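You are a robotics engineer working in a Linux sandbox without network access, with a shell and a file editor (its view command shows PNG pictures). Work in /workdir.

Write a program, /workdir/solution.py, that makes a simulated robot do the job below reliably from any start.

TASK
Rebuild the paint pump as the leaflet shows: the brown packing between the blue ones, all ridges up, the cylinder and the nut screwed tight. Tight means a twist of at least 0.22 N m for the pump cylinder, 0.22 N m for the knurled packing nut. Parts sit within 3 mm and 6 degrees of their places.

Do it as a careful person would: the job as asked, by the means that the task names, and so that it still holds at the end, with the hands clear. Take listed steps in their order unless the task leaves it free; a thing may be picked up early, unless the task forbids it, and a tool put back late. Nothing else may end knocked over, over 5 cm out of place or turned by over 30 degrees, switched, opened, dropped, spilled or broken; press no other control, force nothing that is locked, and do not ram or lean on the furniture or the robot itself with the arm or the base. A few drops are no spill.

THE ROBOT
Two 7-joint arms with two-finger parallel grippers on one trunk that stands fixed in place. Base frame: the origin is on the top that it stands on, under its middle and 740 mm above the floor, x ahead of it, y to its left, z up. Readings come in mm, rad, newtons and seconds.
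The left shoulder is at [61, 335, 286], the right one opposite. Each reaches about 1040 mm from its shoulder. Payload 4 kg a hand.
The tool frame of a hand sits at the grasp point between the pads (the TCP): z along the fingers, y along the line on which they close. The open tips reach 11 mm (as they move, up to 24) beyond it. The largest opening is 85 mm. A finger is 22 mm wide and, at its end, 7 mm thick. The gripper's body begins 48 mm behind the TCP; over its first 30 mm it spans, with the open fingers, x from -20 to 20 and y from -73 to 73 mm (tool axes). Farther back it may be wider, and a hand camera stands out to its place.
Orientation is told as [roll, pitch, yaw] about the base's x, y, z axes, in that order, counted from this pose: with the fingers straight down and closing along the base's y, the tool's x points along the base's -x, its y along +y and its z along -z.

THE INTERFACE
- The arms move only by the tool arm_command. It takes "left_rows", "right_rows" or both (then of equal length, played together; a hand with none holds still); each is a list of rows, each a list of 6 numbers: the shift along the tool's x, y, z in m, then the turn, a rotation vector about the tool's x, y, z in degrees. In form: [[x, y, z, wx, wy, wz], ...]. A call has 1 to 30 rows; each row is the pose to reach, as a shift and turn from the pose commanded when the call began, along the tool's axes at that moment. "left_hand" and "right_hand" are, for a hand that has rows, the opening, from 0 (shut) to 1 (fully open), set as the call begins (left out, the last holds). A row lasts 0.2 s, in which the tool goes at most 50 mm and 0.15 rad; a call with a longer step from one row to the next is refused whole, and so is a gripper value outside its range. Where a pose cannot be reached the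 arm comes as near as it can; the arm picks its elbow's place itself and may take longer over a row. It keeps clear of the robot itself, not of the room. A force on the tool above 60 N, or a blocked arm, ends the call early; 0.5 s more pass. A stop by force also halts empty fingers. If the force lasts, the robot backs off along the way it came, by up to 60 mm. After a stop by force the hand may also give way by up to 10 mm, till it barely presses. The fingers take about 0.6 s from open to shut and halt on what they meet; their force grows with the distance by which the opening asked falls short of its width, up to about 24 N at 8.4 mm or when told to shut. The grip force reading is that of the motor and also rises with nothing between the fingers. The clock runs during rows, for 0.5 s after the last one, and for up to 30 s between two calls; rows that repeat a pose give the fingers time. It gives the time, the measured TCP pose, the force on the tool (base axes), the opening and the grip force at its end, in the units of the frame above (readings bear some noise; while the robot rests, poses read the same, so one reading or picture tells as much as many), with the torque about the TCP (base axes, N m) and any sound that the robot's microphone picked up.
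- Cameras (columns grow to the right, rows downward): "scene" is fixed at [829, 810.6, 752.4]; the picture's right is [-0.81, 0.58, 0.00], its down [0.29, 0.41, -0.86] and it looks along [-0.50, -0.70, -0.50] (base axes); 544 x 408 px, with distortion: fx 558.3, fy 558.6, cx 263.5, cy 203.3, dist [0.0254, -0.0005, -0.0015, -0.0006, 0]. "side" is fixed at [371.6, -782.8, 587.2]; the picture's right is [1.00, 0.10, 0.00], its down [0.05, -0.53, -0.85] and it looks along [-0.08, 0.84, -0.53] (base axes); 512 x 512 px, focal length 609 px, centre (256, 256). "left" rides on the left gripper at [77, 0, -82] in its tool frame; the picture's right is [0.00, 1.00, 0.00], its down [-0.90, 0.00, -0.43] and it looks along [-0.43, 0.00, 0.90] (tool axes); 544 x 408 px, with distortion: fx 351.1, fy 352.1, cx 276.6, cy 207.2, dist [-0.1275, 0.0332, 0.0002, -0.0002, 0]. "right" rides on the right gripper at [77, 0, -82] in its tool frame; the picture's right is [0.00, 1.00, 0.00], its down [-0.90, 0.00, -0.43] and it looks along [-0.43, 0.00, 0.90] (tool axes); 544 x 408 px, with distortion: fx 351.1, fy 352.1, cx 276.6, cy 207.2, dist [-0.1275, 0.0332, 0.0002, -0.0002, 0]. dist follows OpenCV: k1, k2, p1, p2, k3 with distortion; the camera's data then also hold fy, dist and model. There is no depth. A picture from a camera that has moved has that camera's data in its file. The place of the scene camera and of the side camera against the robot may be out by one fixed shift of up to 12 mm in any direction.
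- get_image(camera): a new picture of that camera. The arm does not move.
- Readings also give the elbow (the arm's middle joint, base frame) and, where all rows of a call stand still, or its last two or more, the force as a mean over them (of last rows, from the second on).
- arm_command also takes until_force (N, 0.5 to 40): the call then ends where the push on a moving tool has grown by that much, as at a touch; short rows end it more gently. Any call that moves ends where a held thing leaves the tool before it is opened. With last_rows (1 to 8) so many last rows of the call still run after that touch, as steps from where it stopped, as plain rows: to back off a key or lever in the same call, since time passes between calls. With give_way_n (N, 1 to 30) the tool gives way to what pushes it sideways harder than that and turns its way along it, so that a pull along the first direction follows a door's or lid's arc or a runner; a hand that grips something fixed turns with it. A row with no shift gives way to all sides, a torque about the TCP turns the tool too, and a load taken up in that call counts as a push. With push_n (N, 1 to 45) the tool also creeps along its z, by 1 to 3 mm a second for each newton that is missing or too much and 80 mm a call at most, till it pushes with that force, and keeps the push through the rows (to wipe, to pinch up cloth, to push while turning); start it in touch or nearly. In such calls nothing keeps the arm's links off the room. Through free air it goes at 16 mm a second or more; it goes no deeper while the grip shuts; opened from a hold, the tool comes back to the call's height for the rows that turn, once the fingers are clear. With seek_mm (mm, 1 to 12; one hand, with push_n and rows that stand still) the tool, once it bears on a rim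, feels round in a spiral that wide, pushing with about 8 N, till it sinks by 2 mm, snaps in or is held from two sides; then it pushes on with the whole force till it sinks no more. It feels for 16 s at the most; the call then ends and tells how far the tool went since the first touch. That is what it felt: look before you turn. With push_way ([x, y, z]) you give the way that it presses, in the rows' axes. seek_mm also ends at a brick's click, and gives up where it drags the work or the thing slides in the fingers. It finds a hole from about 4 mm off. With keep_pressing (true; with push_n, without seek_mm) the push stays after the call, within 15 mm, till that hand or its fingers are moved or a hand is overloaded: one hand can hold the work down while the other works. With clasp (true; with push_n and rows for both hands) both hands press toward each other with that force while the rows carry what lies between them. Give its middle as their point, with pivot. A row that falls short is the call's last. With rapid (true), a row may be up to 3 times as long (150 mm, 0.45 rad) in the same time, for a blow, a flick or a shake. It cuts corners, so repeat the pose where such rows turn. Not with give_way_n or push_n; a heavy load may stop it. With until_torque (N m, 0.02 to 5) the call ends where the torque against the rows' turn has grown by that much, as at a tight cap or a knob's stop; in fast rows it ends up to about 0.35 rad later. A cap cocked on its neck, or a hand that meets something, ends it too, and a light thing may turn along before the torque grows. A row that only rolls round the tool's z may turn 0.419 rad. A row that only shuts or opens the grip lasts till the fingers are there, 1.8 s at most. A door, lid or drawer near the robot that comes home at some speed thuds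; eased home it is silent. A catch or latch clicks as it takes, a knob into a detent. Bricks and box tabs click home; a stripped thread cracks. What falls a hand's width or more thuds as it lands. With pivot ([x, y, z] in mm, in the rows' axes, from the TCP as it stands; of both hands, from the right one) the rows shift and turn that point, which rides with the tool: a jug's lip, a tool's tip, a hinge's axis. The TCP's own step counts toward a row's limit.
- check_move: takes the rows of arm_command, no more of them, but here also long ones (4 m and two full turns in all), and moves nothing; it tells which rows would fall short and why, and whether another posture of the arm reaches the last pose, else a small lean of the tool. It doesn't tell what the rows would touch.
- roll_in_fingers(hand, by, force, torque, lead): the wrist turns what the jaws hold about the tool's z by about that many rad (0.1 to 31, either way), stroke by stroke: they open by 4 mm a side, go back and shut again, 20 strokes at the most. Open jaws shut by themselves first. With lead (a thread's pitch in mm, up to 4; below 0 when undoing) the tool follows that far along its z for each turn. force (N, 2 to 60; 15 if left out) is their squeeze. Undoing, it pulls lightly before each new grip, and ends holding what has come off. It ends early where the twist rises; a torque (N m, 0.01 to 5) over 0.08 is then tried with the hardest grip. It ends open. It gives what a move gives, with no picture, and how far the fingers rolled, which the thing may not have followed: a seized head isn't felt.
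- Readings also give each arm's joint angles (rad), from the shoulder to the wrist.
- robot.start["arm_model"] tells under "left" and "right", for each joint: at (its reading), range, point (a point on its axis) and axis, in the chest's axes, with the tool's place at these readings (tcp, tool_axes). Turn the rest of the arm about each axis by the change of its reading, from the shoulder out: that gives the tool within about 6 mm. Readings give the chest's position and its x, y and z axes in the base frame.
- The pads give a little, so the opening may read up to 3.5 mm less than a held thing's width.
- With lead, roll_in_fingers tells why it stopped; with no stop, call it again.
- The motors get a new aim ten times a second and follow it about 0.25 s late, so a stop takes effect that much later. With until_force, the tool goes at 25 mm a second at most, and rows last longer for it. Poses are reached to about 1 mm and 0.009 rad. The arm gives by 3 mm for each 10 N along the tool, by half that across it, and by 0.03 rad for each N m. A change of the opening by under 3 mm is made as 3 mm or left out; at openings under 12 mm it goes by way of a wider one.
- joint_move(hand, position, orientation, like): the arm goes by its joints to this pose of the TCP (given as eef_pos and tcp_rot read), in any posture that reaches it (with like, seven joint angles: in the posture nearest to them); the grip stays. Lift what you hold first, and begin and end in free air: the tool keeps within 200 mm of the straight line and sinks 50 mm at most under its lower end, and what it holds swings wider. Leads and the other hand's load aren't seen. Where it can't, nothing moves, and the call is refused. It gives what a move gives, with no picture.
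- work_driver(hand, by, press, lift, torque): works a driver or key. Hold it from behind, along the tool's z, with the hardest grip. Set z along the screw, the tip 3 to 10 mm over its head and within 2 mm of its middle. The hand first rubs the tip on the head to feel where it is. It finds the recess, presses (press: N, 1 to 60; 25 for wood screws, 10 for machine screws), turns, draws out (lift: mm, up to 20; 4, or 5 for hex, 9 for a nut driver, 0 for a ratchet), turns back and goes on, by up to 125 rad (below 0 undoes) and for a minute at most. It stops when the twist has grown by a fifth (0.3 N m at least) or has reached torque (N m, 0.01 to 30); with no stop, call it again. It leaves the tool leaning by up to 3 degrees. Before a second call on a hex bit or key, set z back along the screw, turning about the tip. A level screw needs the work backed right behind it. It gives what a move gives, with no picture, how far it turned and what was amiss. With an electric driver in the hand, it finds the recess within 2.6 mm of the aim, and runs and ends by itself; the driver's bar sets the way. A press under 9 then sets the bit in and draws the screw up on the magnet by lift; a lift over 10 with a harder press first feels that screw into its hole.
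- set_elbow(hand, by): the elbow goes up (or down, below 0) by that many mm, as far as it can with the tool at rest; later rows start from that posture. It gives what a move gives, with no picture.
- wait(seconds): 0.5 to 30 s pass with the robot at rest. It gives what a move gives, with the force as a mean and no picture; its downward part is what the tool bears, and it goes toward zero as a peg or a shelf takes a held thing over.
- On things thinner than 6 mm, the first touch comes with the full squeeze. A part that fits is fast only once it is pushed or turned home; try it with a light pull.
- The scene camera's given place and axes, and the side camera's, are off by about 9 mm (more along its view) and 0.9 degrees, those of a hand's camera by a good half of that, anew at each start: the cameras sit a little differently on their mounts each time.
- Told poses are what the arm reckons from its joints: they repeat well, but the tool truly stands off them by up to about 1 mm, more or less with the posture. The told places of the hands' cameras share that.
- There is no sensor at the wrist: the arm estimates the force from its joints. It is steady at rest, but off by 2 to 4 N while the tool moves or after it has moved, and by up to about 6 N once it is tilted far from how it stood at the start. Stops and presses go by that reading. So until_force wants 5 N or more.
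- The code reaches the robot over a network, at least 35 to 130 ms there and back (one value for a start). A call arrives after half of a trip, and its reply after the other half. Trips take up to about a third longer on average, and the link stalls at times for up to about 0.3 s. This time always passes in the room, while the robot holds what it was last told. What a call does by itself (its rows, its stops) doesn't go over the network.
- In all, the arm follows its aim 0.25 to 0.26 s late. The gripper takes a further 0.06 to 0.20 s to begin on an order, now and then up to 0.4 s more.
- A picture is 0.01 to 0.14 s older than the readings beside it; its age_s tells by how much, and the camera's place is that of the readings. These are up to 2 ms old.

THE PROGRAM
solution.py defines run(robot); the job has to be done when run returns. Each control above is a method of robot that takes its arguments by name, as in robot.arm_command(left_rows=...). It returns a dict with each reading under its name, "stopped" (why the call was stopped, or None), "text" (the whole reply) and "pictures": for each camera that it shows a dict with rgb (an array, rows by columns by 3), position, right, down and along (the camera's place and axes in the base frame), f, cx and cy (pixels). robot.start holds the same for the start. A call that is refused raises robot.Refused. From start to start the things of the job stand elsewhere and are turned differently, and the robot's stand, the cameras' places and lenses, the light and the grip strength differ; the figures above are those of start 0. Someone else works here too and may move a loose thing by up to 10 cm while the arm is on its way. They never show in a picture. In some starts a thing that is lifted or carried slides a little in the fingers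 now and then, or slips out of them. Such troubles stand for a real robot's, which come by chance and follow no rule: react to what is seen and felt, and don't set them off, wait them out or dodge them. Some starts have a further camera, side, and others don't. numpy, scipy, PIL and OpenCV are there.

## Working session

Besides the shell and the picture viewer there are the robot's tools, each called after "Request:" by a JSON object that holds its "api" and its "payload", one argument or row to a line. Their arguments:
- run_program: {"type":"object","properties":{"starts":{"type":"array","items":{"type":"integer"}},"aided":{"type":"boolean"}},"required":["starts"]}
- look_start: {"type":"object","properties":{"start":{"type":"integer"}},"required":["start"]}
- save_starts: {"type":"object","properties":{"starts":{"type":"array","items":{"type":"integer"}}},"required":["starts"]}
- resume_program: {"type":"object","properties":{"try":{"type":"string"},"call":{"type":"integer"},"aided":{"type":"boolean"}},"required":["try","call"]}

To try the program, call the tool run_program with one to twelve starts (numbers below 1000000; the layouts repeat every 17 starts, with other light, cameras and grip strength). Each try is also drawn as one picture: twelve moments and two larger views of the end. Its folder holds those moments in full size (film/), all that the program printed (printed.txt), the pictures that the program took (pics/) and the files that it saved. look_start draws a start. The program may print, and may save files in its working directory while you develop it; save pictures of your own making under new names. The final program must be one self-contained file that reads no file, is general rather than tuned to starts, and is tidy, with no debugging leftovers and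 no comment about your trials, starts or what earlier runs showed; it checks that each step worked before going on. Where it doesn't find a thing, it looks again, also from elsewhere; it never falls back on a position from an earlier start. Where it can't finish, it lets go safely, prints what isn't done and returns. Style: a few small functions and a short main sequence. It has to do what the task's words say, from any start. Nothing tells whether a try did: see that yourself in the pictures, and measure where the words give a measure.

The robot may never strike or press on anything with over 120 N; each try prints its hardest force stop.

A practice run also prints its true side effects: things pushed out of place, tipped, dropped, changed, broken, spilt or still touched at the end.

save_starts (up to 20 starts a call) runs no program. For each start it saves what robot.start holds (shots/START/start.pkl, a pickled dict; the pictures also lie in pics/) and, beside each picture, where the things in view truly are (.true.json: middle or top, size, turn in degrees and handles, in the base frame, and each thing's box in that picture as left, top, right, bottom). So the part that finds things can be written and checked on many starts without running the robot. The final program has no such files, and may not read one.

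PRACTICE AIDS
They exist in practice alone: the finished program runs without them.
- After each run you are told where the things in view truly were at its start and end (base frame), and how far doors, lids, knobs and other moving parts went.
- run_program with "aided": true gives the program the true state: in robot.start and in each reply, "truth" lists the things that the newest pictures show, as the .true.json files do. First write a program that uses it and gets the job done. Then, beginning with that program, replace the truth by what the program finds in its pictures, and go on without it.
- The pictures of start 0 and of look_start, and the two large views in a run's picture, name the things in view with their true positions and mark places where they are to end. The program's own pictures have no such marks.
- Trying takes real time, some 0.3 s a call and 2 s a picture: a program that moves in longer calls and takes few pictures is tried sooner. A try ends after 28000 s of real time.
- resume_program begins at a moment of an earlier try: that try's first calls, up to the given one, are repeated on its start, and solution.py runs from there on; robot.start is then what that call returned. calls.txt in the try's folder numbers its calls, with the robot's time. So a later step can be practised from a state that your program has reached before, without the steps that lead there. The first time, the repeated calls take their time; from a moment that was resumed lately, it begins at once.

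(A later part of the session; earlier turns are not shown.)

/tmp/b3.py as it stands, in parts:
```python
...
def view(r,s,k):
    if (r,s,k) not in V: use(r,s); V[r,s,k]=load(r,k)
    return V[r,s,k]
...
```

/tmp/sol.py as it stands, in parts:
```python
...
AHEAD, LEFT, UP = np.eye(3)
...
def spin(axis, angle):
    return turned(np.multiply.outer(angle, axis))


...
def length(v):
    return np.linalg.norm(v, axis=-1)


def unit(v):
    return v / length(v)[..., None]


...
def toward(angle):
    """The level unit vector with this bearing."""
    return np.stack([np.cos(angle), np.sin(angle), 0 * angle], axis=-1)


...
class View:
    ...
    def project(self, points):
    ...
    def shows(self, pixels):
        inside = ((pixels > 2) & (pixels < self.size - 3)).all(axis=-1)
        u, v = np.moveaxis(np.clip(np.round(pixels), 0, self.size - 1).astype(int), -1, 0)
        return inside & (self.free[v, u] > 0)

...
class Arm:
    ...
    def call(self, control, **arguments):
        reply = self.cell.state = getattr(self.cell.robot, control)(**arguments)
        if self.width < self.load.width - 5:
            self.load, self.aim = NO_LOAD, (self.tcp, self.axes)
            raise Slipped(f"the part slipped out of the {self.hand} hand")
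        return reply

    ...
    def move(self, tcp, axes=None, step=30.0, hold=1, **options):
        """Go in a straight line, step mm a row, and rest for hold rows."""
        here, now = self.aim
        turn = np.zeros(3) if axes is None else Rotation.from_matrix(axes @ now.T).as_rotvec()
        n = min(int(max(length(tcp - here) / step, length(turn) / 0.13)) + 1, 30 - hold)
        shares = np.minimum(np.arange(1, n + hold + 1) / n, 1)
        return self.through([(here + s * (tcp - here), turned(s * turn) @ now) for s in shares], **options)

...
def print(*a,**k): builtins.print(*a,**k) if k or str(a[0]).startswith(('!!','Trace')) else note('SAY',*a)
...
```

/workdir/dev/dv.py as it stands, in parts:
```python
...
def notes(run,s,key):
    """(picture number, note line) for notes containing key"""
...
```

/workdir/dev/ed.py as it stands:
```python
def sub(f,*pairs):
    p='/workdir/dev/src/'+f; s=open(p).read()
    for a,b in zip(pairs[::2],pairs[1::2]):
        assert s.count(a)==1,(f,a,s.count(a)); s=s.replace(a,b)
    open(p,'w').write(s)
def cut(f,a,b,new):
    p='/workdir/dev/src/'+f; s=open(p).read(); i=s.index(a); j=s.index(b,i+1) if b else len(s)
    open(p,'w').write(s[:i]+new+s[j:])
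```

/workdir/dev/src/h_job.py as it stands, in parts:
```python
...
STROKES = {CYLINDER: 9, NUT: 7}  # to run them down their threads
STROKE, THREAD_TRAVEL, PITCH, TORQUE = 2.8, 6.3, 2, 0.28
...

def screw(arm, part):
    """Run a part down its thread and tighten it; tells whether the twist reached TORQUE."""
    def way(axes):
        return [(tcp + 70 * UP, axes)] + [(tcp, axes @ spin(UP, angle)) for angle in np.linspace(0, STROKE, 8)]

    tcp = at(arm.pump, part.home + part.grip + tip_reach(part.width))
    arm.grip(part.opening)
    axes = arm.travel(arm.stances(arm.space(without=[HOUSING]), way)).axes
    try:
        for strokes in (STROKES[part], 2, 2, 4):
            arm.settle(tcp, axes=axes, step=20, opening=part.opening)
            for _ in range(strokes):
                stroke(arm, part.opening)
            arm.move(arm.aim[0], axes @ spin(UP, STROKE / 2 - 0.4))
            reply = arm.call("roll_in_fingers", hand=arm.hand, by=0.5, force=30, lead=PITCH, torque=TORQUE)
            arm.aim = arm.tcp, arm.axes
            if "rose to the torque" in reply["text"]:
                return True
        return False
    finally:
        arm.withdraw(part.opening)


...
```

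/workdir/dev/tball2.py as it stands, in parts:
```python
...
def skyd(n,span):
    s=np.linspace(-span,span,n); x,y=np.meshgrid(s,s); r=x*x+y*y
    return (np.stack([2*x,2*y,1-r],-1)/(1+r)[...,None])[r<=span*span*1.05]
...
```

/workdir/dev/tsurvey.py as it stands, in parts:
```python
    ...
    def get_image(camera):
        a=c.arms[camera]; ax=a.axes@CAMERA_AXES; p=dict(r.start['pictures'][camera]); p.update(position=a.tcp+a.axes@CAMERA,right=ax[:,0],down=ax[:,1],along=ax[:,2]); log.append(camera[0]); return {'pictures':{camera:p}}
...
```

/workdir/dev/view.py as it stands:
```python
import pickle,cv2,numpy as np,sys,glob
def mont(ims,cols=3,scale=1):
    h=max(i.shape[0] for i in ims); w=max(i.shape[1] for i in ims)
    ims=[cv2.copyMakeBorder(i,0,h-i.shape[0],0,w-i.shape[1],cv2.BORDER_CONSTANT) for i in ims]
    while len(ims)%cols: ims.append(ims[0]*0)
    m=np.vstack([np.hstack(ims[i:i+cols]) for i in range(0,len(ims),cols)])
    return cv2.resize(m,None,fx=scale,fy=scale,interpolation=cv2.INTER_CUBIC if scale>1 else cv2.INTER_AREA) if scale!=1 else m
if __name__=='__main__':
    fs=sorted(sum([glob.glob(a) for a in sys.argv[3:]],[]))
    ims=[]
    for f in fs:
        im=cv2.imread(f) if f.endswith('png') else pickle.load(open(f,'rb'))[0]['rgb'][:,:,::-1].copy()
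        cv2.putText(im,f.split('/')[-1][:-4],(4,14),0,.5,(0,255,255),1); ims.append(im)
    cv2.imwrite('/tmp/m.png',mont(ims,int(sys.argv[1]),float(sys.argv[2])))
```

```bash
cd /workdir; grep -n -B3 ' roll_ ' runs/029_start15/log.txt | head -4 | cut -c1-140; cat > solution.py <<'E'
import numpy as np
def run(robot):
    h='left'
    def cmd(rows,hand=None,**k):
        if hand is not None: k[h+'_hand']=hand
        return robot.arm_command(**{h+'_rows':rows},**k)
    Z=[0]*6
    def tq(r): return r[h+'_ft_torque'][2]
    r=cmd([Z]*3); print('open',tq(r),r[h+'_eef_pos'])
    for rep,dz in enumerate((0,0,-0.008,0.008)):
        cmd([[0,0,dz,0,0,0]]*2)
        r=cmd([Z]*5,0); out=[tq(r)]; w=r[h+'_gripper_width'],r[h+'_finger_force']
        for i in range(8):
            r=cmd([[0,0,0,0,0,a] for a in (2,4)]); out.append(tq(r))
        p=r[h+'_eef_pos']
        r=cmd([Z]*3,0.62); out.append(tq(r))
        print('dz',dz,w,out,p)
        cmd([[0,0,-dz*a/32,0,0,-a] for a in (8,16,24,32)])
    for k in (dict(force=30,lead=2,torque=0.28),dict(force=60,torque=0.28),dict(force=60,lead=2,torque=0.24),dict(force=15,lead=2,torque=0.24),dict(force=15,lead=2,torque=0.28)):
        r=robot.roll_in_fingers(hand=h,by=0.5,**k)
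        print(k,[l for l in r['text'].split('\n') if l.startswith(('fingers','strokes','stopped'))],r[h+'_tcp_rot'])
    cmd([[0,0,-0.02*i,0,0,0] for i in (1,2,3,4)])
E
```

```text
212- 161   689  400.5 arm_c l [114.6, -69.8, 132.4] [-0.0, 0.0, 0.34] w 38.8 22.0 F [-3.1, 4.4, 0.6] q [0.6, 1.0, -1.4, 1.9, 1.0, 1.3, 0.4]
213- 162   696  404.4 arm_c l [115.0, -70.6, 132.4] [0.0, -0.0, -3.13] w 52.7 0.0 F [-0.1, 1.8, 0.3] q [1.9, 0.5, 0.6, 1.9, -0.4, 0.8, -1.1]
214- 163   699  406.8 arm_c l [115.3, -70.5, 132.8] [-0.0, 0.0, 2.14] w 52.7 0.0 F [1.3, 1.0, 0.2] q [1.7, 0.5, 0.4, 1.9, -0.2, 0.8, -0.2]
215: 164   724  420.6 roll_ l [114.8, -69.7, 132.2] [-0.0, 0.0, 1.67] w 58.8 0.2 F [-0.1, 1.5, 0.3] q [1.4, 0.4, -0.0, 1.9, 0.0, 0.8, 0.0] f
```

Request:
{"api": "resume_program", "payload": {
  "try": "029_start15",
  "call": 163
}}

```text
start 15: the program ran to its end; ended at 527 s after 55 calls; force stops 0; side effects: none; picture: runs/043_start15/film.png
truly, at the start (base frame, mm): valve seat middle [247.0, -242.0, 22.0], turned 91.0 degrees; valve ball middle [249.0, -312.0, 26.0], turned 91.0 degrees; ball guide middle [251.0, -382.0, 21.0], turned 91.0 degrees; black seal middle [180.0, -269.0, 21.0], turned 91.0 degrees; piston rod middle [180.0, -359.0, 70.0], turned 91.0 degrees; green gland middle [297.0, 175.0, 22.0], turned 89.0 degrees; blue packing middle [224.0, 46.0, 21.0], turned 89.0 degrees; brown packing middle [296.0, 110.0, 21.0], turned 89.0 degrees; blue packing middle [226.0, 111.0, 21.0], turned 89.0 degrees; brass gland middle [227.0, 176.0, 23.0], turned 89.0 degrees; pump cylinder middle [17.0, -172.0, 52.0], turned 78.0 degrees; knurled packing nut middle [88.0, 114.0, 13.0], turned 71.0 degrees; packing board middle [261.0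, 111.0, 11.0], turned 89.0 degrees; valve parts board middle [214.0, -313.0, 15.0], turned 91.0 degrees
truly, at the end (base frame, mm): valve seat middle [115.0, -70.0, 41.0], turned 78.0 degrees; valve ball middle [115.0, -70.0, 49.0], turned 76.0 degrees; ball guide middle [115.0, -70.0, 56.0], turned -149.0 degrees; black seal middle [115.0, -70.0, 40.0], turned 91.0 degrees; piston rod middle [180.0, -359.0, 70.0], turned 91.0 degrees; green gland middle [297.0, 175.0, 22.0], turned 89.0 degrees; blue packing middle [224.0, 46.0, 21.0], turned 89.0 degrees; brown packing middle [296.0, 110.0, 21.0], turned 89.0 degrees; blue packing middle [226.0, 111.0, 21.0], turned 89.0 degrees; brass gland middle [227.0, 176.0, 23.0], turned 89.0 degrees; pump cylinder middle [115.0, -70.0, 94.0], turned 82.0 degrees; knurled packing nut middle [88.0, 114.0, 13.0], turned 71.0 degrees; packing board middle [261.0, 111.0, 11.0], turned 89.0 degrees; valve parts board middle [214.0, -313.0, 15.0], turned 91.0 degrees; leaflet middle [-217.0, -98.0, 133.0], turned 102.0 degrees
open -0.02 [115.3, -70.4, 132.6]
dz 0 (38.4, 21.8) [0.02, 0.07, 0.32, 0.13, -0.04, 0.04, -0.08, 0.46, 0.32, -0.08] [114.9, -69.8, 132.1]
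dz 0 (38.4, 22.4) [0.01, 0.38, 0.3, 0.12, 0.13, 0.09, 0.04, 0.52, 0.5, 0.13] [114.8, -70.2, 132.4]
dz -0.008 (38.4, 22.0) [0.17, 0.14, 0.14, 0.06, 0.15, 0.01, -0.05, 0.44, 0.27, -0.05] [114.8, -69.6, 140.3]
dz 0.008 (38.4, 21.7) [0.34, 0.34, 0.2, 0.33, 0.12, 0.16, 0.01, 0.4, 0.38, -0.06] [115.0, -70.3, 124.1]
{'force': 30, 'lead': 2, 'torque': 0.28} ['fingers rolled: 0.506', 'strokes: 2'] [-0.002, 0.005, 1.67]
{'force': 60, 'torque': 0.28} ['fingers rolled: 0.0', 'strokes: 2', 'stopped: the twist at the wrist rose to the torque asked for'] [-0.002, 0.005, 1.686]
{'force': 60, 'lead': 2, 'torque': 0.24} ['fingers rolled: 0.0', 'strokes: 2', 'stopped: the twist at the wrist rose to the torque asked for'] [0.002, 0.005, 1.682]
{'force': 15, 'lead': 2, 'torque': 0.24} ['fingers rolled: 0.0', 'strokes: 2', 'stopped: the twist at the wrist rose to the torque asked for'] [0.003, 0.005, 1.684]
{'force': 15, 'lead': 2, 'torque': 0.28} ['fingers rolled: 0.017', 'strokes: 2', 'stopped: the twist at the wrist rose to the torque asked for'] [-0.005, 0.002, 1.634]
```

```bash
cd /workdir; cat > solution.py <<'E'
import numpy as np
def run(robot):
    h='left'
    def cmd(rows,hand=None,**k):
        if hand is not None: k[h+'_hand']=hand
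        return robot.arm_command(**{h+'_rows':rows},**k)
    def ang():
        t=robot.get_image(camera='scene').get('truth')
        if not t: return None
        t=t if isinstance(t,list) else list(t.values())
        return [{k:v for k,v in x.items() if k in ('turn','turned','turn_deg','middle')} or x for x in t if 'cylinder' in str(x)][:1]
    print(ang())
    r=cmd([[0]*6]); y0=r[h+'_tcp_rot'][2]
    for force in (30,60):
        for k in range(6):
            d=np.degrees(r[h+'_tcp_rot'][2]-(y0-k*0.066))
            r=cmd([[0,0,0,0,0,d*s] for s in (.25,.5,.75,1,1)],0.62); t0=r['clock']; ya=r[h+'_tcp_rot'][2]
            r=robot.roll_in_fingers(hand=h,by=0.5,force=force,torque=0.28)
            print(force,ya,[l[:22] for l in r['text'].split('\n') if l.startswith(('fingers','strokes','stopped'))],r[h+'_tcp_rot'][2],round(r['clock']-t0,1))
        print(ang())
    cmd([[0,0,-0.02*i,0,0,0] for i in (1,2,3,4)])
E
```

```text
(no output)
```

Request:
{"api": "resume_program", "payload": {
  "try": "029_start15",
  "call": 163,
  "aided": true
}}

```text
start 15: the program ran to its end; ended at 574 s after 29 calls; force stops 0; side effects: none; picture: runs/044_start15/film.png
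truly, at the start (base frame, mm): valve seat middle [247.0, -242.0, 22.0], turned 91.0 degrees; valve ball middle [249.0, -312.0, 26.0], turned 91.0 degrees; ball guide middle [251.0, -382.0, 21.0], turned 91.0 degrees; black seal middle [180.0, -269.0, 21.0], turned 91.0 degrees; piston rod middle [180.0, -359.0, 70.0], turned 91.0 degrees; green gland middle [297.0, 175.0, 22.0], turned 89.0 degrees; blue packing middle [224.0, 46.0, 21.0], turned 89.0 degrees; brown packing middle [296.0, 110.0, 21.0], turned 89.0 degrees; blue packing middle [226.0, 111.0, 21.0], turned 89.0 degrees; brass gland middle [227.0, 176.0, 23.0], turned 89.0 degrees; pump cylinder middle [17.0, -172.0, 52.0], turned 78.0 degrees; knurled packing nut middle [88.0, 114.0, 13.0], turned 71.0 degrees; packing board middle [261.0, 111.0, 11.0], turned 89.0 degrees; valve parts board middle [214.0, -313.0, 15.0], turned 91.0 degrees
truly, at the end (base frame, mm): black seal middle [115.0, -70.0, 40.0], turned 92.0 degrees; piston rod middle [180.0, -359.0, 70.0], turned 91.0 degrees; green gland middle [297.0, 175.0, 22.0], turned 89.0 degrees; blue packing middle [224.0, 46.0, 21.0], turned 89.0 degrees; brown packing middle [296.0, 110.0, 21.0], turned 89.0 degrees; blue packing middle [226.0, 111.0, 21.0], turned 89.0 degrees; brass gland middle [227.0, 176.0, 23.0], turned 89.0 degrees; pump cylinder middle [115.0, -70.0, 94.0], turned 82.0 degrees; knurled packing nut middle [88.0, 114.0, 13.0], turned 71.0 degrees; packing board middle [261.0, 111.0, 11.0], turned 89.0 degrees; valve parts board middle [214.0, -313.0, 15.0], turned 91.0 degrees; leaflet middle [-217.0, -98.0, 133.0], turned 102.0 degrees
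[{'name': 'pump cylinder', 'centre': [115.0, -70.0, 94.0], 'size': [49.0, 49.0, 104.0], 'yaw': 83.0, 'tilt': 0, 'foot_top_z': [42.0, 146.0]}]
30 2.147 ['fingers rolled: 0.506', 'strokes: 1'] 1.644 6.1
30 2.087 ['fingers rolled: 0.506', 'strokes: 2'] 1.583 12.9
30 2.019 ['fingers rolled: 0.506', 'strokes: 2'] 1.478 13.5
30 1.948 ['fingers rolled: 0.506', 'strokes: 1'] 1.451 5.5
30 1.88 ['fingers rolled: 0.035', 'strokes: 2', 'stopped: the twist at '] 1.69 12.4
30 1.808 ['fingers rolled: 0.017', 'strokes: 2', 'stopped: the twist at '] 1.695 12.2
[{'name': 'pump cylinder', 'centre': [115.0, -70.0, 94.0], 'size': [49.0, 49.0, 104.0], 'yaw': 82.0, 'tilt': 0, 'foot_top_z': [42.0, 146.0]}]
60 2.15 ['fingers rolled: 0.506', 'strokes: 2'] 1.681 13.8
60 2.081 ['fingers rolled: 0.0', 'strokes: 2', 'stopped: the twist at '] 2.082 12.9
60 2.018 ['fingers rolled: 0.506', 'strokes: 2'] 1.468 14.5
60 1.949 ['fingers rolled: 0.506', 'strokes: 2'] 1.286 14.8
60 1.88 ['fingers rolled: 0.017', 'strokes: 2', 'stopped: the twist at '] 1.691 13.3
60 1.824 ['fingers rolled: 0.14', 'strokes: 2', 'stopped: the twist at '] 1.674 13.3
[{'name': 'pump cylinder', 'centre': [115.0, -70.0, 94.0], 'size': [49.0, 49.0, 104.0], 'yaw': 82.0, 'tilt': 0, 'foot_top_z': [42.0, 146.0]}]
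```

```bash
cd /workdir; python3 - <<'E'
import sys; sys.path.insert(0,'dev')
from ed import *
sub('h_job.py','''def screw(arm, part):
    """Run a part down its thread and tighten it; tells whether the twist reached TORQUE."""''','''def twist(arm, axes):
    """Turn on with the hardest grip, which holds better at some angles; tells whether the twist reached TORQUE."""
    for angle in (1.0, 1.13, 1.26):
        arm.move(arm.aim[0], axes @ spin(UP, angle))
        reply = arm.call("roll_in_fingers", hand=arm.hand, by=0.5, force=30, lead=PITCH, torque=TORQUE)
        arm.aim = arm.tcp, arm.axes
        if "rose to the torque" in reply["text"]:
            return True
    return False


def screw(arm, part):
    """Run a part down its thread; tells whether it got tight."""''',
'''        for strokes in (STROKES[part], 2, 2, 4):''','''        for more, strokes in enumerate((STROKES[part], 2, 4)):''',
'''            arm.move(arm.aim[0], axes @ spin(UP, STROKE / 2 - 0.4))
            reply = arm.call("roll_in_fingers", hand=arm.hand, by=0.5, force=30, lead=PITCH, torque=TORQUE)
            arm.aim = arm.tcp, arm.axes
            if "rose to the torque" in reply["text"]:
''','''            if twist(arm, axes @ spin(UP, 0.045 * more)):
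''')
E
python3 dev/view.py 3 0.9 'runs/042_start11/p10[5-9]*' 'runs/042_start11/p110*'; grep -n -E 'found|close' runs/037_start42/log.txt | grep cyl | cut -c1-150 | head -5; python3 - <<'E'
import sys; sys.path.insert(0,'/workdir/dev')
from dv import *
print(notes(37,42,'found pump'))
E
```

```text
200:   # close pump cylinder [  -8. -189.   52.] 0.0 3 [  34.89 -144.38   58.02] 3.14 0.23 0.23
215:   # close pump cylinder [-29. -67.  21.] 0.54 2 [-29.5  -67.2   20.86] 1.62 0.47 0.47
216:   # found pump cylinder [-29.5  -67.2   22.66] [-0.67  0.74 -0.05]
222:   # close pump cylinder [-29. -67.  23.] 0.47 2 [-29.07 -67.1   21.36] 1.63 0.47 0.37
264:   # close pump cylinder [-2.  7. 43.] 0.39 2 [-29.07 -67.1   21.36] 1.63 0.47 0.37
[(48, 'found pump cylinder [-29.5  -67.2   22.66] [-0.67  0.74 -0.05]')]
```

View /tmp/m.png

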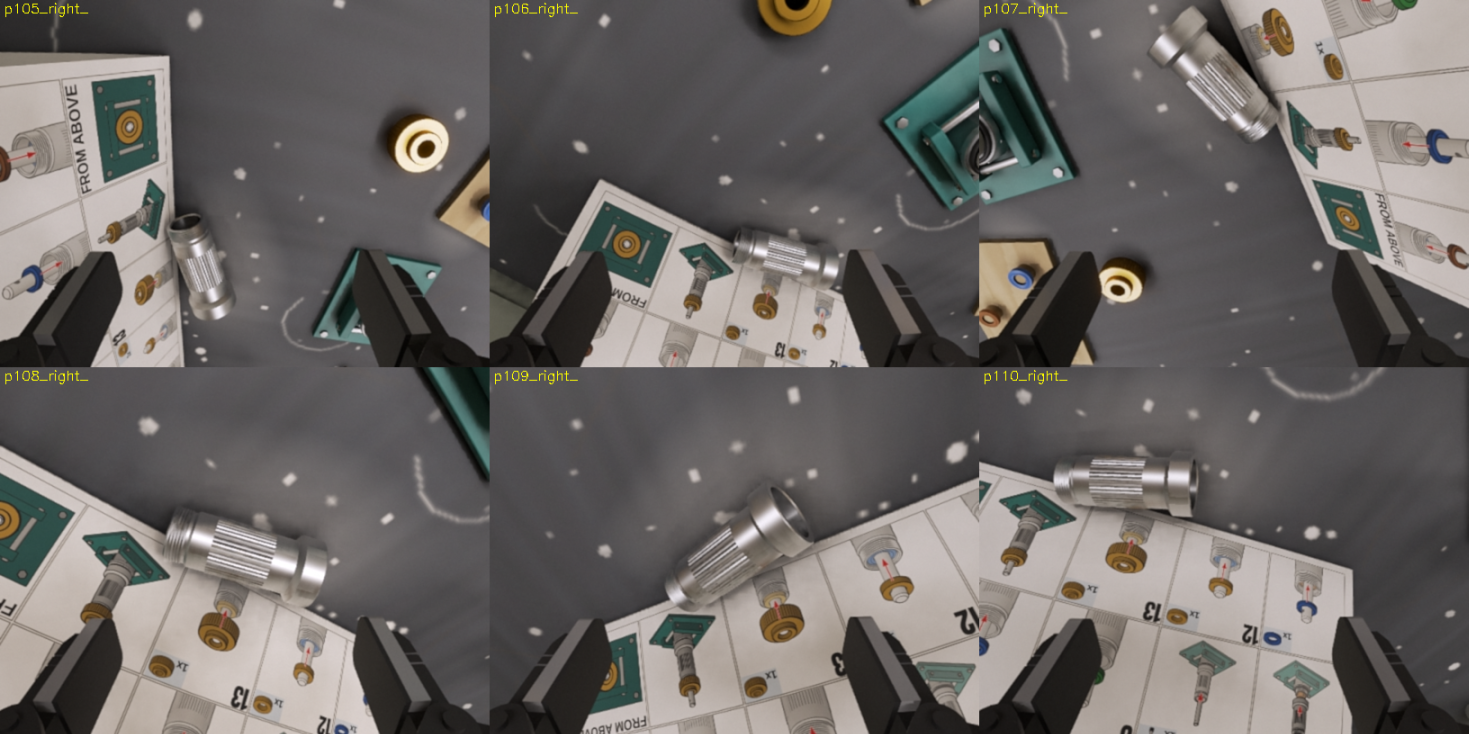

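```bash
cd /workdir; cat > /tmp/b4.py <<'E'
import sys; sys.path.insert(0,'/workdir/dev')
from tball2 import *
exec(open('/tmp/b3.py').read().split('def run(')[0].split("from tball2 import *")[1])
def fib(n,lo):
    z=np.linspace(1,lo,n); return toward(2.4*np.arange(n))*np.sqrt(1-z*z)[:,None]+z[:,None]*UP
def rawb(v,c,SKY,blur):
    pts=c[...,None,:]+8*unit(unit(v.eye-c)[...,None,:]+SKY)
    px=v.project(pts).astype(np.float32)
    return cv2.remap(v.blurred if blur else v.rgb.astype(np.float32)+5,px.reshape(-1,len(SKY),2),None,cv2.INTER_LINEAR).reshape(pts.shape)
def run(name,SKY,blur,w,m,verbose=False):
    K=np.exp(-(length(SKY[:,None]-SKY)/w)**2); P=np.eye(len(SKY))-K/K.sum(1,keepdims=True)+m/len(SKY)
    def feat(x):
        L=np.sqrt(x); L=L/L.mean(axis=(-1,-2),keepdims=True)-1; L=P@L; return L.reshape(*L.shape[:-2],-1)
    res=[]
    for r,s,k0,p0,ks,p,c in data:
        T=np.mean([feat(rawb(view(r,s,k),np.array(p0),SKY,blur)) for k in k0],0)
        C=np.array(([p] if p is not None else [])+c)[:,None]+G
        vs=[view(r,s,k) for k in ks]; sh=np.array([v.shows(v.project(C)) for v in vs]); cnt=sh.sum(0)
        F=[feat(rawb(v,C,SKY,blur)) for v in vs]
        sc=np.array([2*(L@T)/((L*L).sum(-1)+T@T) for L in F]); mm=((sc*sh).sum(0)+0.2*np.maximum(2-cnt,0))/np.maximum(cnt,2); mm=mm.max(1)
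        j=(p is not None)+mm[(p is not None):].argmax()
        res.append((mm[0] if p is not None else np.nan,mm[j]))
        if verbose: print(r,s,ks,np.round(res[-1],2),C[j,24].round(),cnt[j,24],cnt[0,24],[round(float(length(v.eye-C[0,0]))) for v in vs])
    v=np.array(res); t=v[:,0][~np.isnan(v[:,0])]
    print(name,blur,w,m,'true',np.sort(t).round(2)[[0,1,2,3,len(t)//2]],'false',np.sort(v[:,1])[::-1].round(2)[[0,1,2,3,len(v)//2]],'margin',np.sort((v[:,0]-v[:,1])[~np.isnan(v[:,0])])[:3].round(2))
for name,SKY in (('st',skyd(13,.95)),('fib',fib(120,0)),('fib-.15',fib(130,-0.15))):
    for blur in (0,1):
        for w,m in ((.7,.5),(.5,.5),(.7,1)): run(name,SKY,blur,w,m)
run('fib',fib(120,0),1,.7,1,True)
E
python3 /tmp/b4.py
```

```text
st 0 0.7 0.5 true [0.51 0.58 0.62 0.68 0.72] false [nan nan nan nan nan] margin [0.13 0.45  nan]
st 0 0.5 0.5 true [0.48 0.53 0.61 0.66 0.68] false [nan nan nan nan nan] margin [0.16 0.45  nan]
st 0 0.7 1 true [0.57 0.66 0.66 0.72 0.78] false [nan nan nan nan nan] margin [0.11 0.37  nan]
st 1 0.7 0.5 true [0.49 0.64 0.67 0.71 0.76] false [nan nan nan nan nan] margin [0.09 0.39  nan]
st 1 0.5 0.5 true [0.47 0.63 0.63 0.68 0.72] false [nan nan nan nan nan] margin [0.12 0.38  nan]
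st 1 0.7 1 true [0.57 0.69 0.75 0.75 0.83] false [nan nan nan nan nan] margin [0.05 0.27  nan]
fib 0 0.7 0.5 true [0.54 0.61 0.64 0.67 0.73] false [nan nan nan nan nan] margin [0.1  0.39  nan]
fib 0 0.5 0.5 true [0.5  0.55 0.61 0.64 0.69] false [nan nan nan nan nan] margin [0.13 0.4   nan]
fib 0 0.7 1 true [0.6  0.67 0.67 0.7  0.78] false [nan nan nan nan nan] margin [0.07 0.32  nan]
fib 1 0.7 0.5 true [0.52 0.68 0.7  0.73 0.76] false [nan nan nan nan nan] margin [0.09 0.34  nan]
fib 1 0.5 0.5 true [0.49 0.65 0.65 0.7  0.73] false [nan nan nan nan nan] margin [0.11 0.33  nan]
fib 1 0.7 1 true [0.6  0.73 0.77 0.78 0.82] false [nan nan nan nan nan] margin [0.06 0.25  nan]
fib-.15 0 0.7 0.5 true [0.54 0.58 0.63 0.64 0.71] false [nan nan nan nan nan] margin [0.11 0.4   nan]
fib-.15 0 0.5 0.5 true [0.51 0.53 0.6  0.63 0.68] false [nan nan nan nan nan] margin [0.13 0.4   nan]
fib-.15 0 0.7 1 true [0.59 0.66 0.66 0.68 0.76] false [nan nan nan nan nan] margin [0.09 0.32  nan]
fib-.15 1 0.7 0.5 true [0.51 0.66 0.68 0.71 0.74] false [nan nan nan nan nan] margin [0.08 0.35  nan]
fib-.15 1 0.5 0.5 true [0.5  0.63 0.64 0.69 0.72] false [nan nan nan nan nan] margin [0.1  0.34  nan]
fib-.15 1 0.7 1 true [0.59 0.7  0.74 0.76 0.82] false [nan nan nan nan nan] margin [0.06 0.26  nan]
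42 0 (95, 97) [0.73 0.66] [ 198. -149.    8.] 2 2 [287, 285]
42 0 (111, 116) [0.78  nan] [14. 32.  8.] 1 2 [273, 315]
42 0 (101, 102, 103) [0.6 nan] [ 357. -247.    8.] 2 3 [402, 404, 346]
42 0 (26, 27, 28) [nan nan] [ 126. -303.    8.] 2 3 [308, 340, 346]
42 0 (23, 24, 25) [nan nan] [ 178. -286.    8.] 2 2 [253, 283, 180]
42 0 (37, 38, 39) [nan nan] [380. -83.  17.] 2 3 [378, 248, 301]
42 0 (48, 49) [nan nan] [ 220. -250.    8.] 1 2 [149, 153]
42 0 (50, 51, 52) [nan nan] [189.  25.   8.] 2 2 [218, 163, 175]
42 13 (43, 44, 45) [0.91  nan] [ 147. -162.    8.] 2 3 [168, 166, 166]
42 13 (46, 47, 48) [0.84  nan] [ 293. -189.   26.] 2 3 [283, 283, 286]
42 13 (56, 57, 58) [0.84  nan] [255.  99.   8.] 2 3 [294, 369, 413]
42 13 (49, 50, 51) [0.84  nan] [ 163. -188.    8.] 2 3 [215, 214, 187]
42 13 (62, 63, 64) [0.77  nan] [ 189. -128.   17.] 2 3 [197, 152, 145]
42 8 (36, 37, 38) [0.85  nan] [ 144. -307.    8.] 2 3 [164, 161, 162]
42 8 (39, 40, 41) [0.8 nan] [  92. -428.    8.] 1 3 [281, 283, 278]
42 8 (48, 49, 50) [0.83  nan] [507.  33.  17.] 2 3 [417, 416, 356]
42 8 (42, 43, 44) [nan nan] [ 191. -327.   26.] 2 2 [265, 210, 149]
42 8 (54, 55, 56) [0.81  nan] [ 384. -221.   26.] 2 3 [219, 253, 241]
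42 5 (33, 34, 35) [0.82  nan] [213. -79.   8.] 2 3 [181, 175, 173]
42 5 (36, 37, 38) [0.8 nan] [185. -17.  17.] 2 3 [294, 290, 292]
42 5 (39, 40, 41) [0.84  nan] [ 107. -280.   17.] 2 3 [213, 182, 208]
42 6 (33, 34, 35) [0.88  nan] [ 165. -285.    8.] 2 3 [166, 168, 163]
42 6 (36, 37, 38) [0.81 0.56] [ 192. -211.   26.] 3 3 [280, 281, 285]
42 11 (28, 29, 30) [nan nan] [162. -97.   8.] 2 3 [195, 207, 165]
31 9 (26, 27, 28) [nan nan] [ 202. -142.   17.] 2 2 [312, 310, 237]
fib 1 0.7 1 true [0.6  0.73 0.77 0.78 0.82] false [nan nan nan nan nan] margin [0.06 0.25  nan]/tmp/b4.py:13: RuntimeWarning: invalid value encountered in divide
  L=np.sqrt(x); L=L/L.mean(axis=(-1,-2),keepdims=True)-1; L=P@L; return L.reshape(*L.shape[:-2],-1)
```

```bash
cd /workdir; sed -i 's/None,cv2.INTER_LINEAR).reshape(pts.shape)/None,cv2.INTER_LINEAR).reshape(pts.shape).clip(5)/' /tmp/b4.py; python3 /tmp/b4.py | cut -c1-130
```

```text
st 0 0.7 0.5 true [0.51 0.58 0.62 0.65 0.72] false [0.57 0.51 0.51 0.5  0.41] margin [0.03 0.13 0.19]
st 0 0.5 0.5 true [0.48 0.53 0.61 0.64 0.68] false [0.55 0.51 0.51 0.48 0.4 ] margin [0.03 0.12 0.15]
st 0 0.7 1 true [0.57 0.66 0.66 0.69 0.78] false [0.69 0.66 0.66 0.65 0.55] margin [-0.04  0.02  0.1 ]
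st 1 0.7 0.5 true [0.49 0.64 0.67 0.67 0.76] false [0.63 0.59 0.57 0.57 0.49] margin [-0.07  0.09  0.12]
st 1 0.5 0.5 true [0.47 0.63 0.63 0.66 0.72] false [0.59 0.59 0.59 0.56 0.49] margin [-0.07  0.1   0.12]
st 1 0.7 1 true [0.57 0.69 0.73 0.75 0.83] false [0.75 0.72 0.72 0.72 0.62] margin [-0.11  0.04  0.05]
fib 0 0.7 0.5 true [0.54 0.61 0.64 0.64 0.73] false [0.63 0.54 0.54 0.53 0.44] margin [0.03 0.1  0.19]
fib 0 0.5 0.5 true [0.5  0.55 0.61 0.63 0.69] false [0.59 0.53 0.51 0.49 0.41] margin [0.03 0.13 0.13]
fib 0 0.7 1 true [0.6  0.67 0.67 0.68 0.78] false [0.7  0.66 0.64 0.63 0.55] margin [-0.02  0.07  0.07]
fib 1 0.7 0.5 true [0.52 0.68 0.68 0.7  0.76] false [0.68 0.6  0.6  0.59 0.5 ] margin [-0.07  0.09  0.14]
fib 1 0.5 0.5 true [0.49 0.65 0.65 0.67 0.73] false [0.64 0.6  0.58 0.56 0.49] margin [-0.07  0.11  0.12]
fib 1 0.7 1 true [0.6  0.73 0.73 0.77 0.82] false [0.75 0.72 0.7  0.69 0.63] margin [-0.1   0.06  0.08]
fib-.15 0 0.7 0.5 true [0.54 0.58 0.61 0.63 0.71] false [0.63 0.54 0.52 0.51 0.42] margin [0.06 0.11 0.16]
fib-.15 0 0.5 0.5 true [0.51 0.53 0.59 0.6  0.68] false [0.58 0.53 0.5  0.48 0.4 ] margin [0.07 0.12 0.13]
fib-.15 0 0.7 1 true [0.59 0.65 0.66 0.66 0.76] false [0.71 0.66 0.66 0.65 0.55] margin [-0.02  0.04  0.09]
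fib-.15 1 0.7 0.5 true [0.51 0.64 0.66 0.68 0.74] false [0.67 0.6  0.58 0.57 0.49] margin [-0.05  0.08  0.12]
fib-.15 1 0.5 0.5 true [0.5  0.63 0.63 0.64 0.72] false [0.63 0.6  0.58 0.55 0.48] margin [-0.04  0.1   0.1 ]
fib-.15 1 0.7 1 true [0.59 0.7  0.7  0.74 0.82] false [0.76 0.72 0.72 0.71 0.63] margin [-0.1   0.05  0.06]
42 0 (95, 97) [0.73 0.66] [ 198. -149.    8.] 2 2 [287, 285]
42 0 (111, 116) [0.78 0.6 ] [230.  34.   8.] 2 2 [273, 315]
42 0 (101, 102, 103) [0.6  0.69] [ 306. -232.   17.] 3 3 [402, 404, 346]
42 0 (26, 27, 28) [ nan 0.62] [ 218. -150.   17.] 3 3 [308, 340, 346]
42 0 (23, 24, 25) [ nan 0.63] [ 178. -286.    8.] 2 2 [253, 283, 180]
42 0 (37, 38, 39) [ nan 0.57] [ 328. -161.    8.] 2 3 [378, 248, 301]
42 0 (48, 49) [ nan 0.56] [ 368. -524.   26.] 2 2 [149, 153]
42 0 (50, 51, 52) [ nan 0.56] [ 282. -161.    8.] 2 2 [218, 163, 175]
42 13 (43, 44, 45) [0.91 0.69] [165. -90.   8.] 3 3 [168, 166, 166]
42 13 (46, 47, 48) [0.84 0.69] [ 250. -126.   17.] 3 3 [283, 283, 286]
42 13 (56, 57, 58) [0.84 0.75] [ 225. -204.   26.] 3 3 [294, 369, 413]
42 13 (49, 50, 51) [0.84 0.7 ] [ 199. -197.   26.] 3 3 [215, 214, 187]
42 13 (62, 63, 64) [0.77 0.68] [222. -68.  17.] 3 3 [197, 152, 145]
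42 8 (36, 37, 38) [0.85 0.56] [ 180. -349.   26.] 2 3 [164, 161, 162]
42 8 (39, 40, 41) [0.8  0.61] [ 159. -227.   17.] 3 3 [281, 283, 278]
42 8 (48, 49, 50) [0.83 0.57] [ 232. -205.   17.] 2 3 [417, 416, 356]
42 8 (42, 43, 44) [0.73 0.58] [ 228. -273.    8.] 2 2 [265, 210, 149]
42 8 (54, 55, 56) [0.81 0.64] [ 239. -302.    8.] 2 3 [219, 253, 241]
42 5 (33, 34, 35) [0.82 0.66] [ 147. -194.   17.] 3 3 [181, 175, 173]
42 5 (36, 37, 38) [0.8  0.66] [ 181. -161.   17.] 3 3 [294, 290, 292]
42 5 (39, 40, 41) [0.84 0.62] [ 184. -164.   17.] 3 3 [213, 182, 208]
42 6 (33, 34, 35) [0.88 0.62] [ 178. -264.   17.] 2 3 [166, 168, 163]
42 6 (36, 37, 38) [0.81 0.56] [ 192. -211.   26.] 3 3 [280, 281, 285]
42 11 (28, 29, 30) [ nan 0.72] [ 138. -234.   17.] 3 3 [195, 207, 165]
31 9 (26, 27, 28) [ nan 0.66] [ 202. -142.   17.] 2 2 [312, 310, 237]
fib 1 0.7 1 true [0.6  0.73 0.73 0.77 0.82] false [0.75 0.72 0.7  0.69 0.63] margin [-0.1   0.06  0.08]
```

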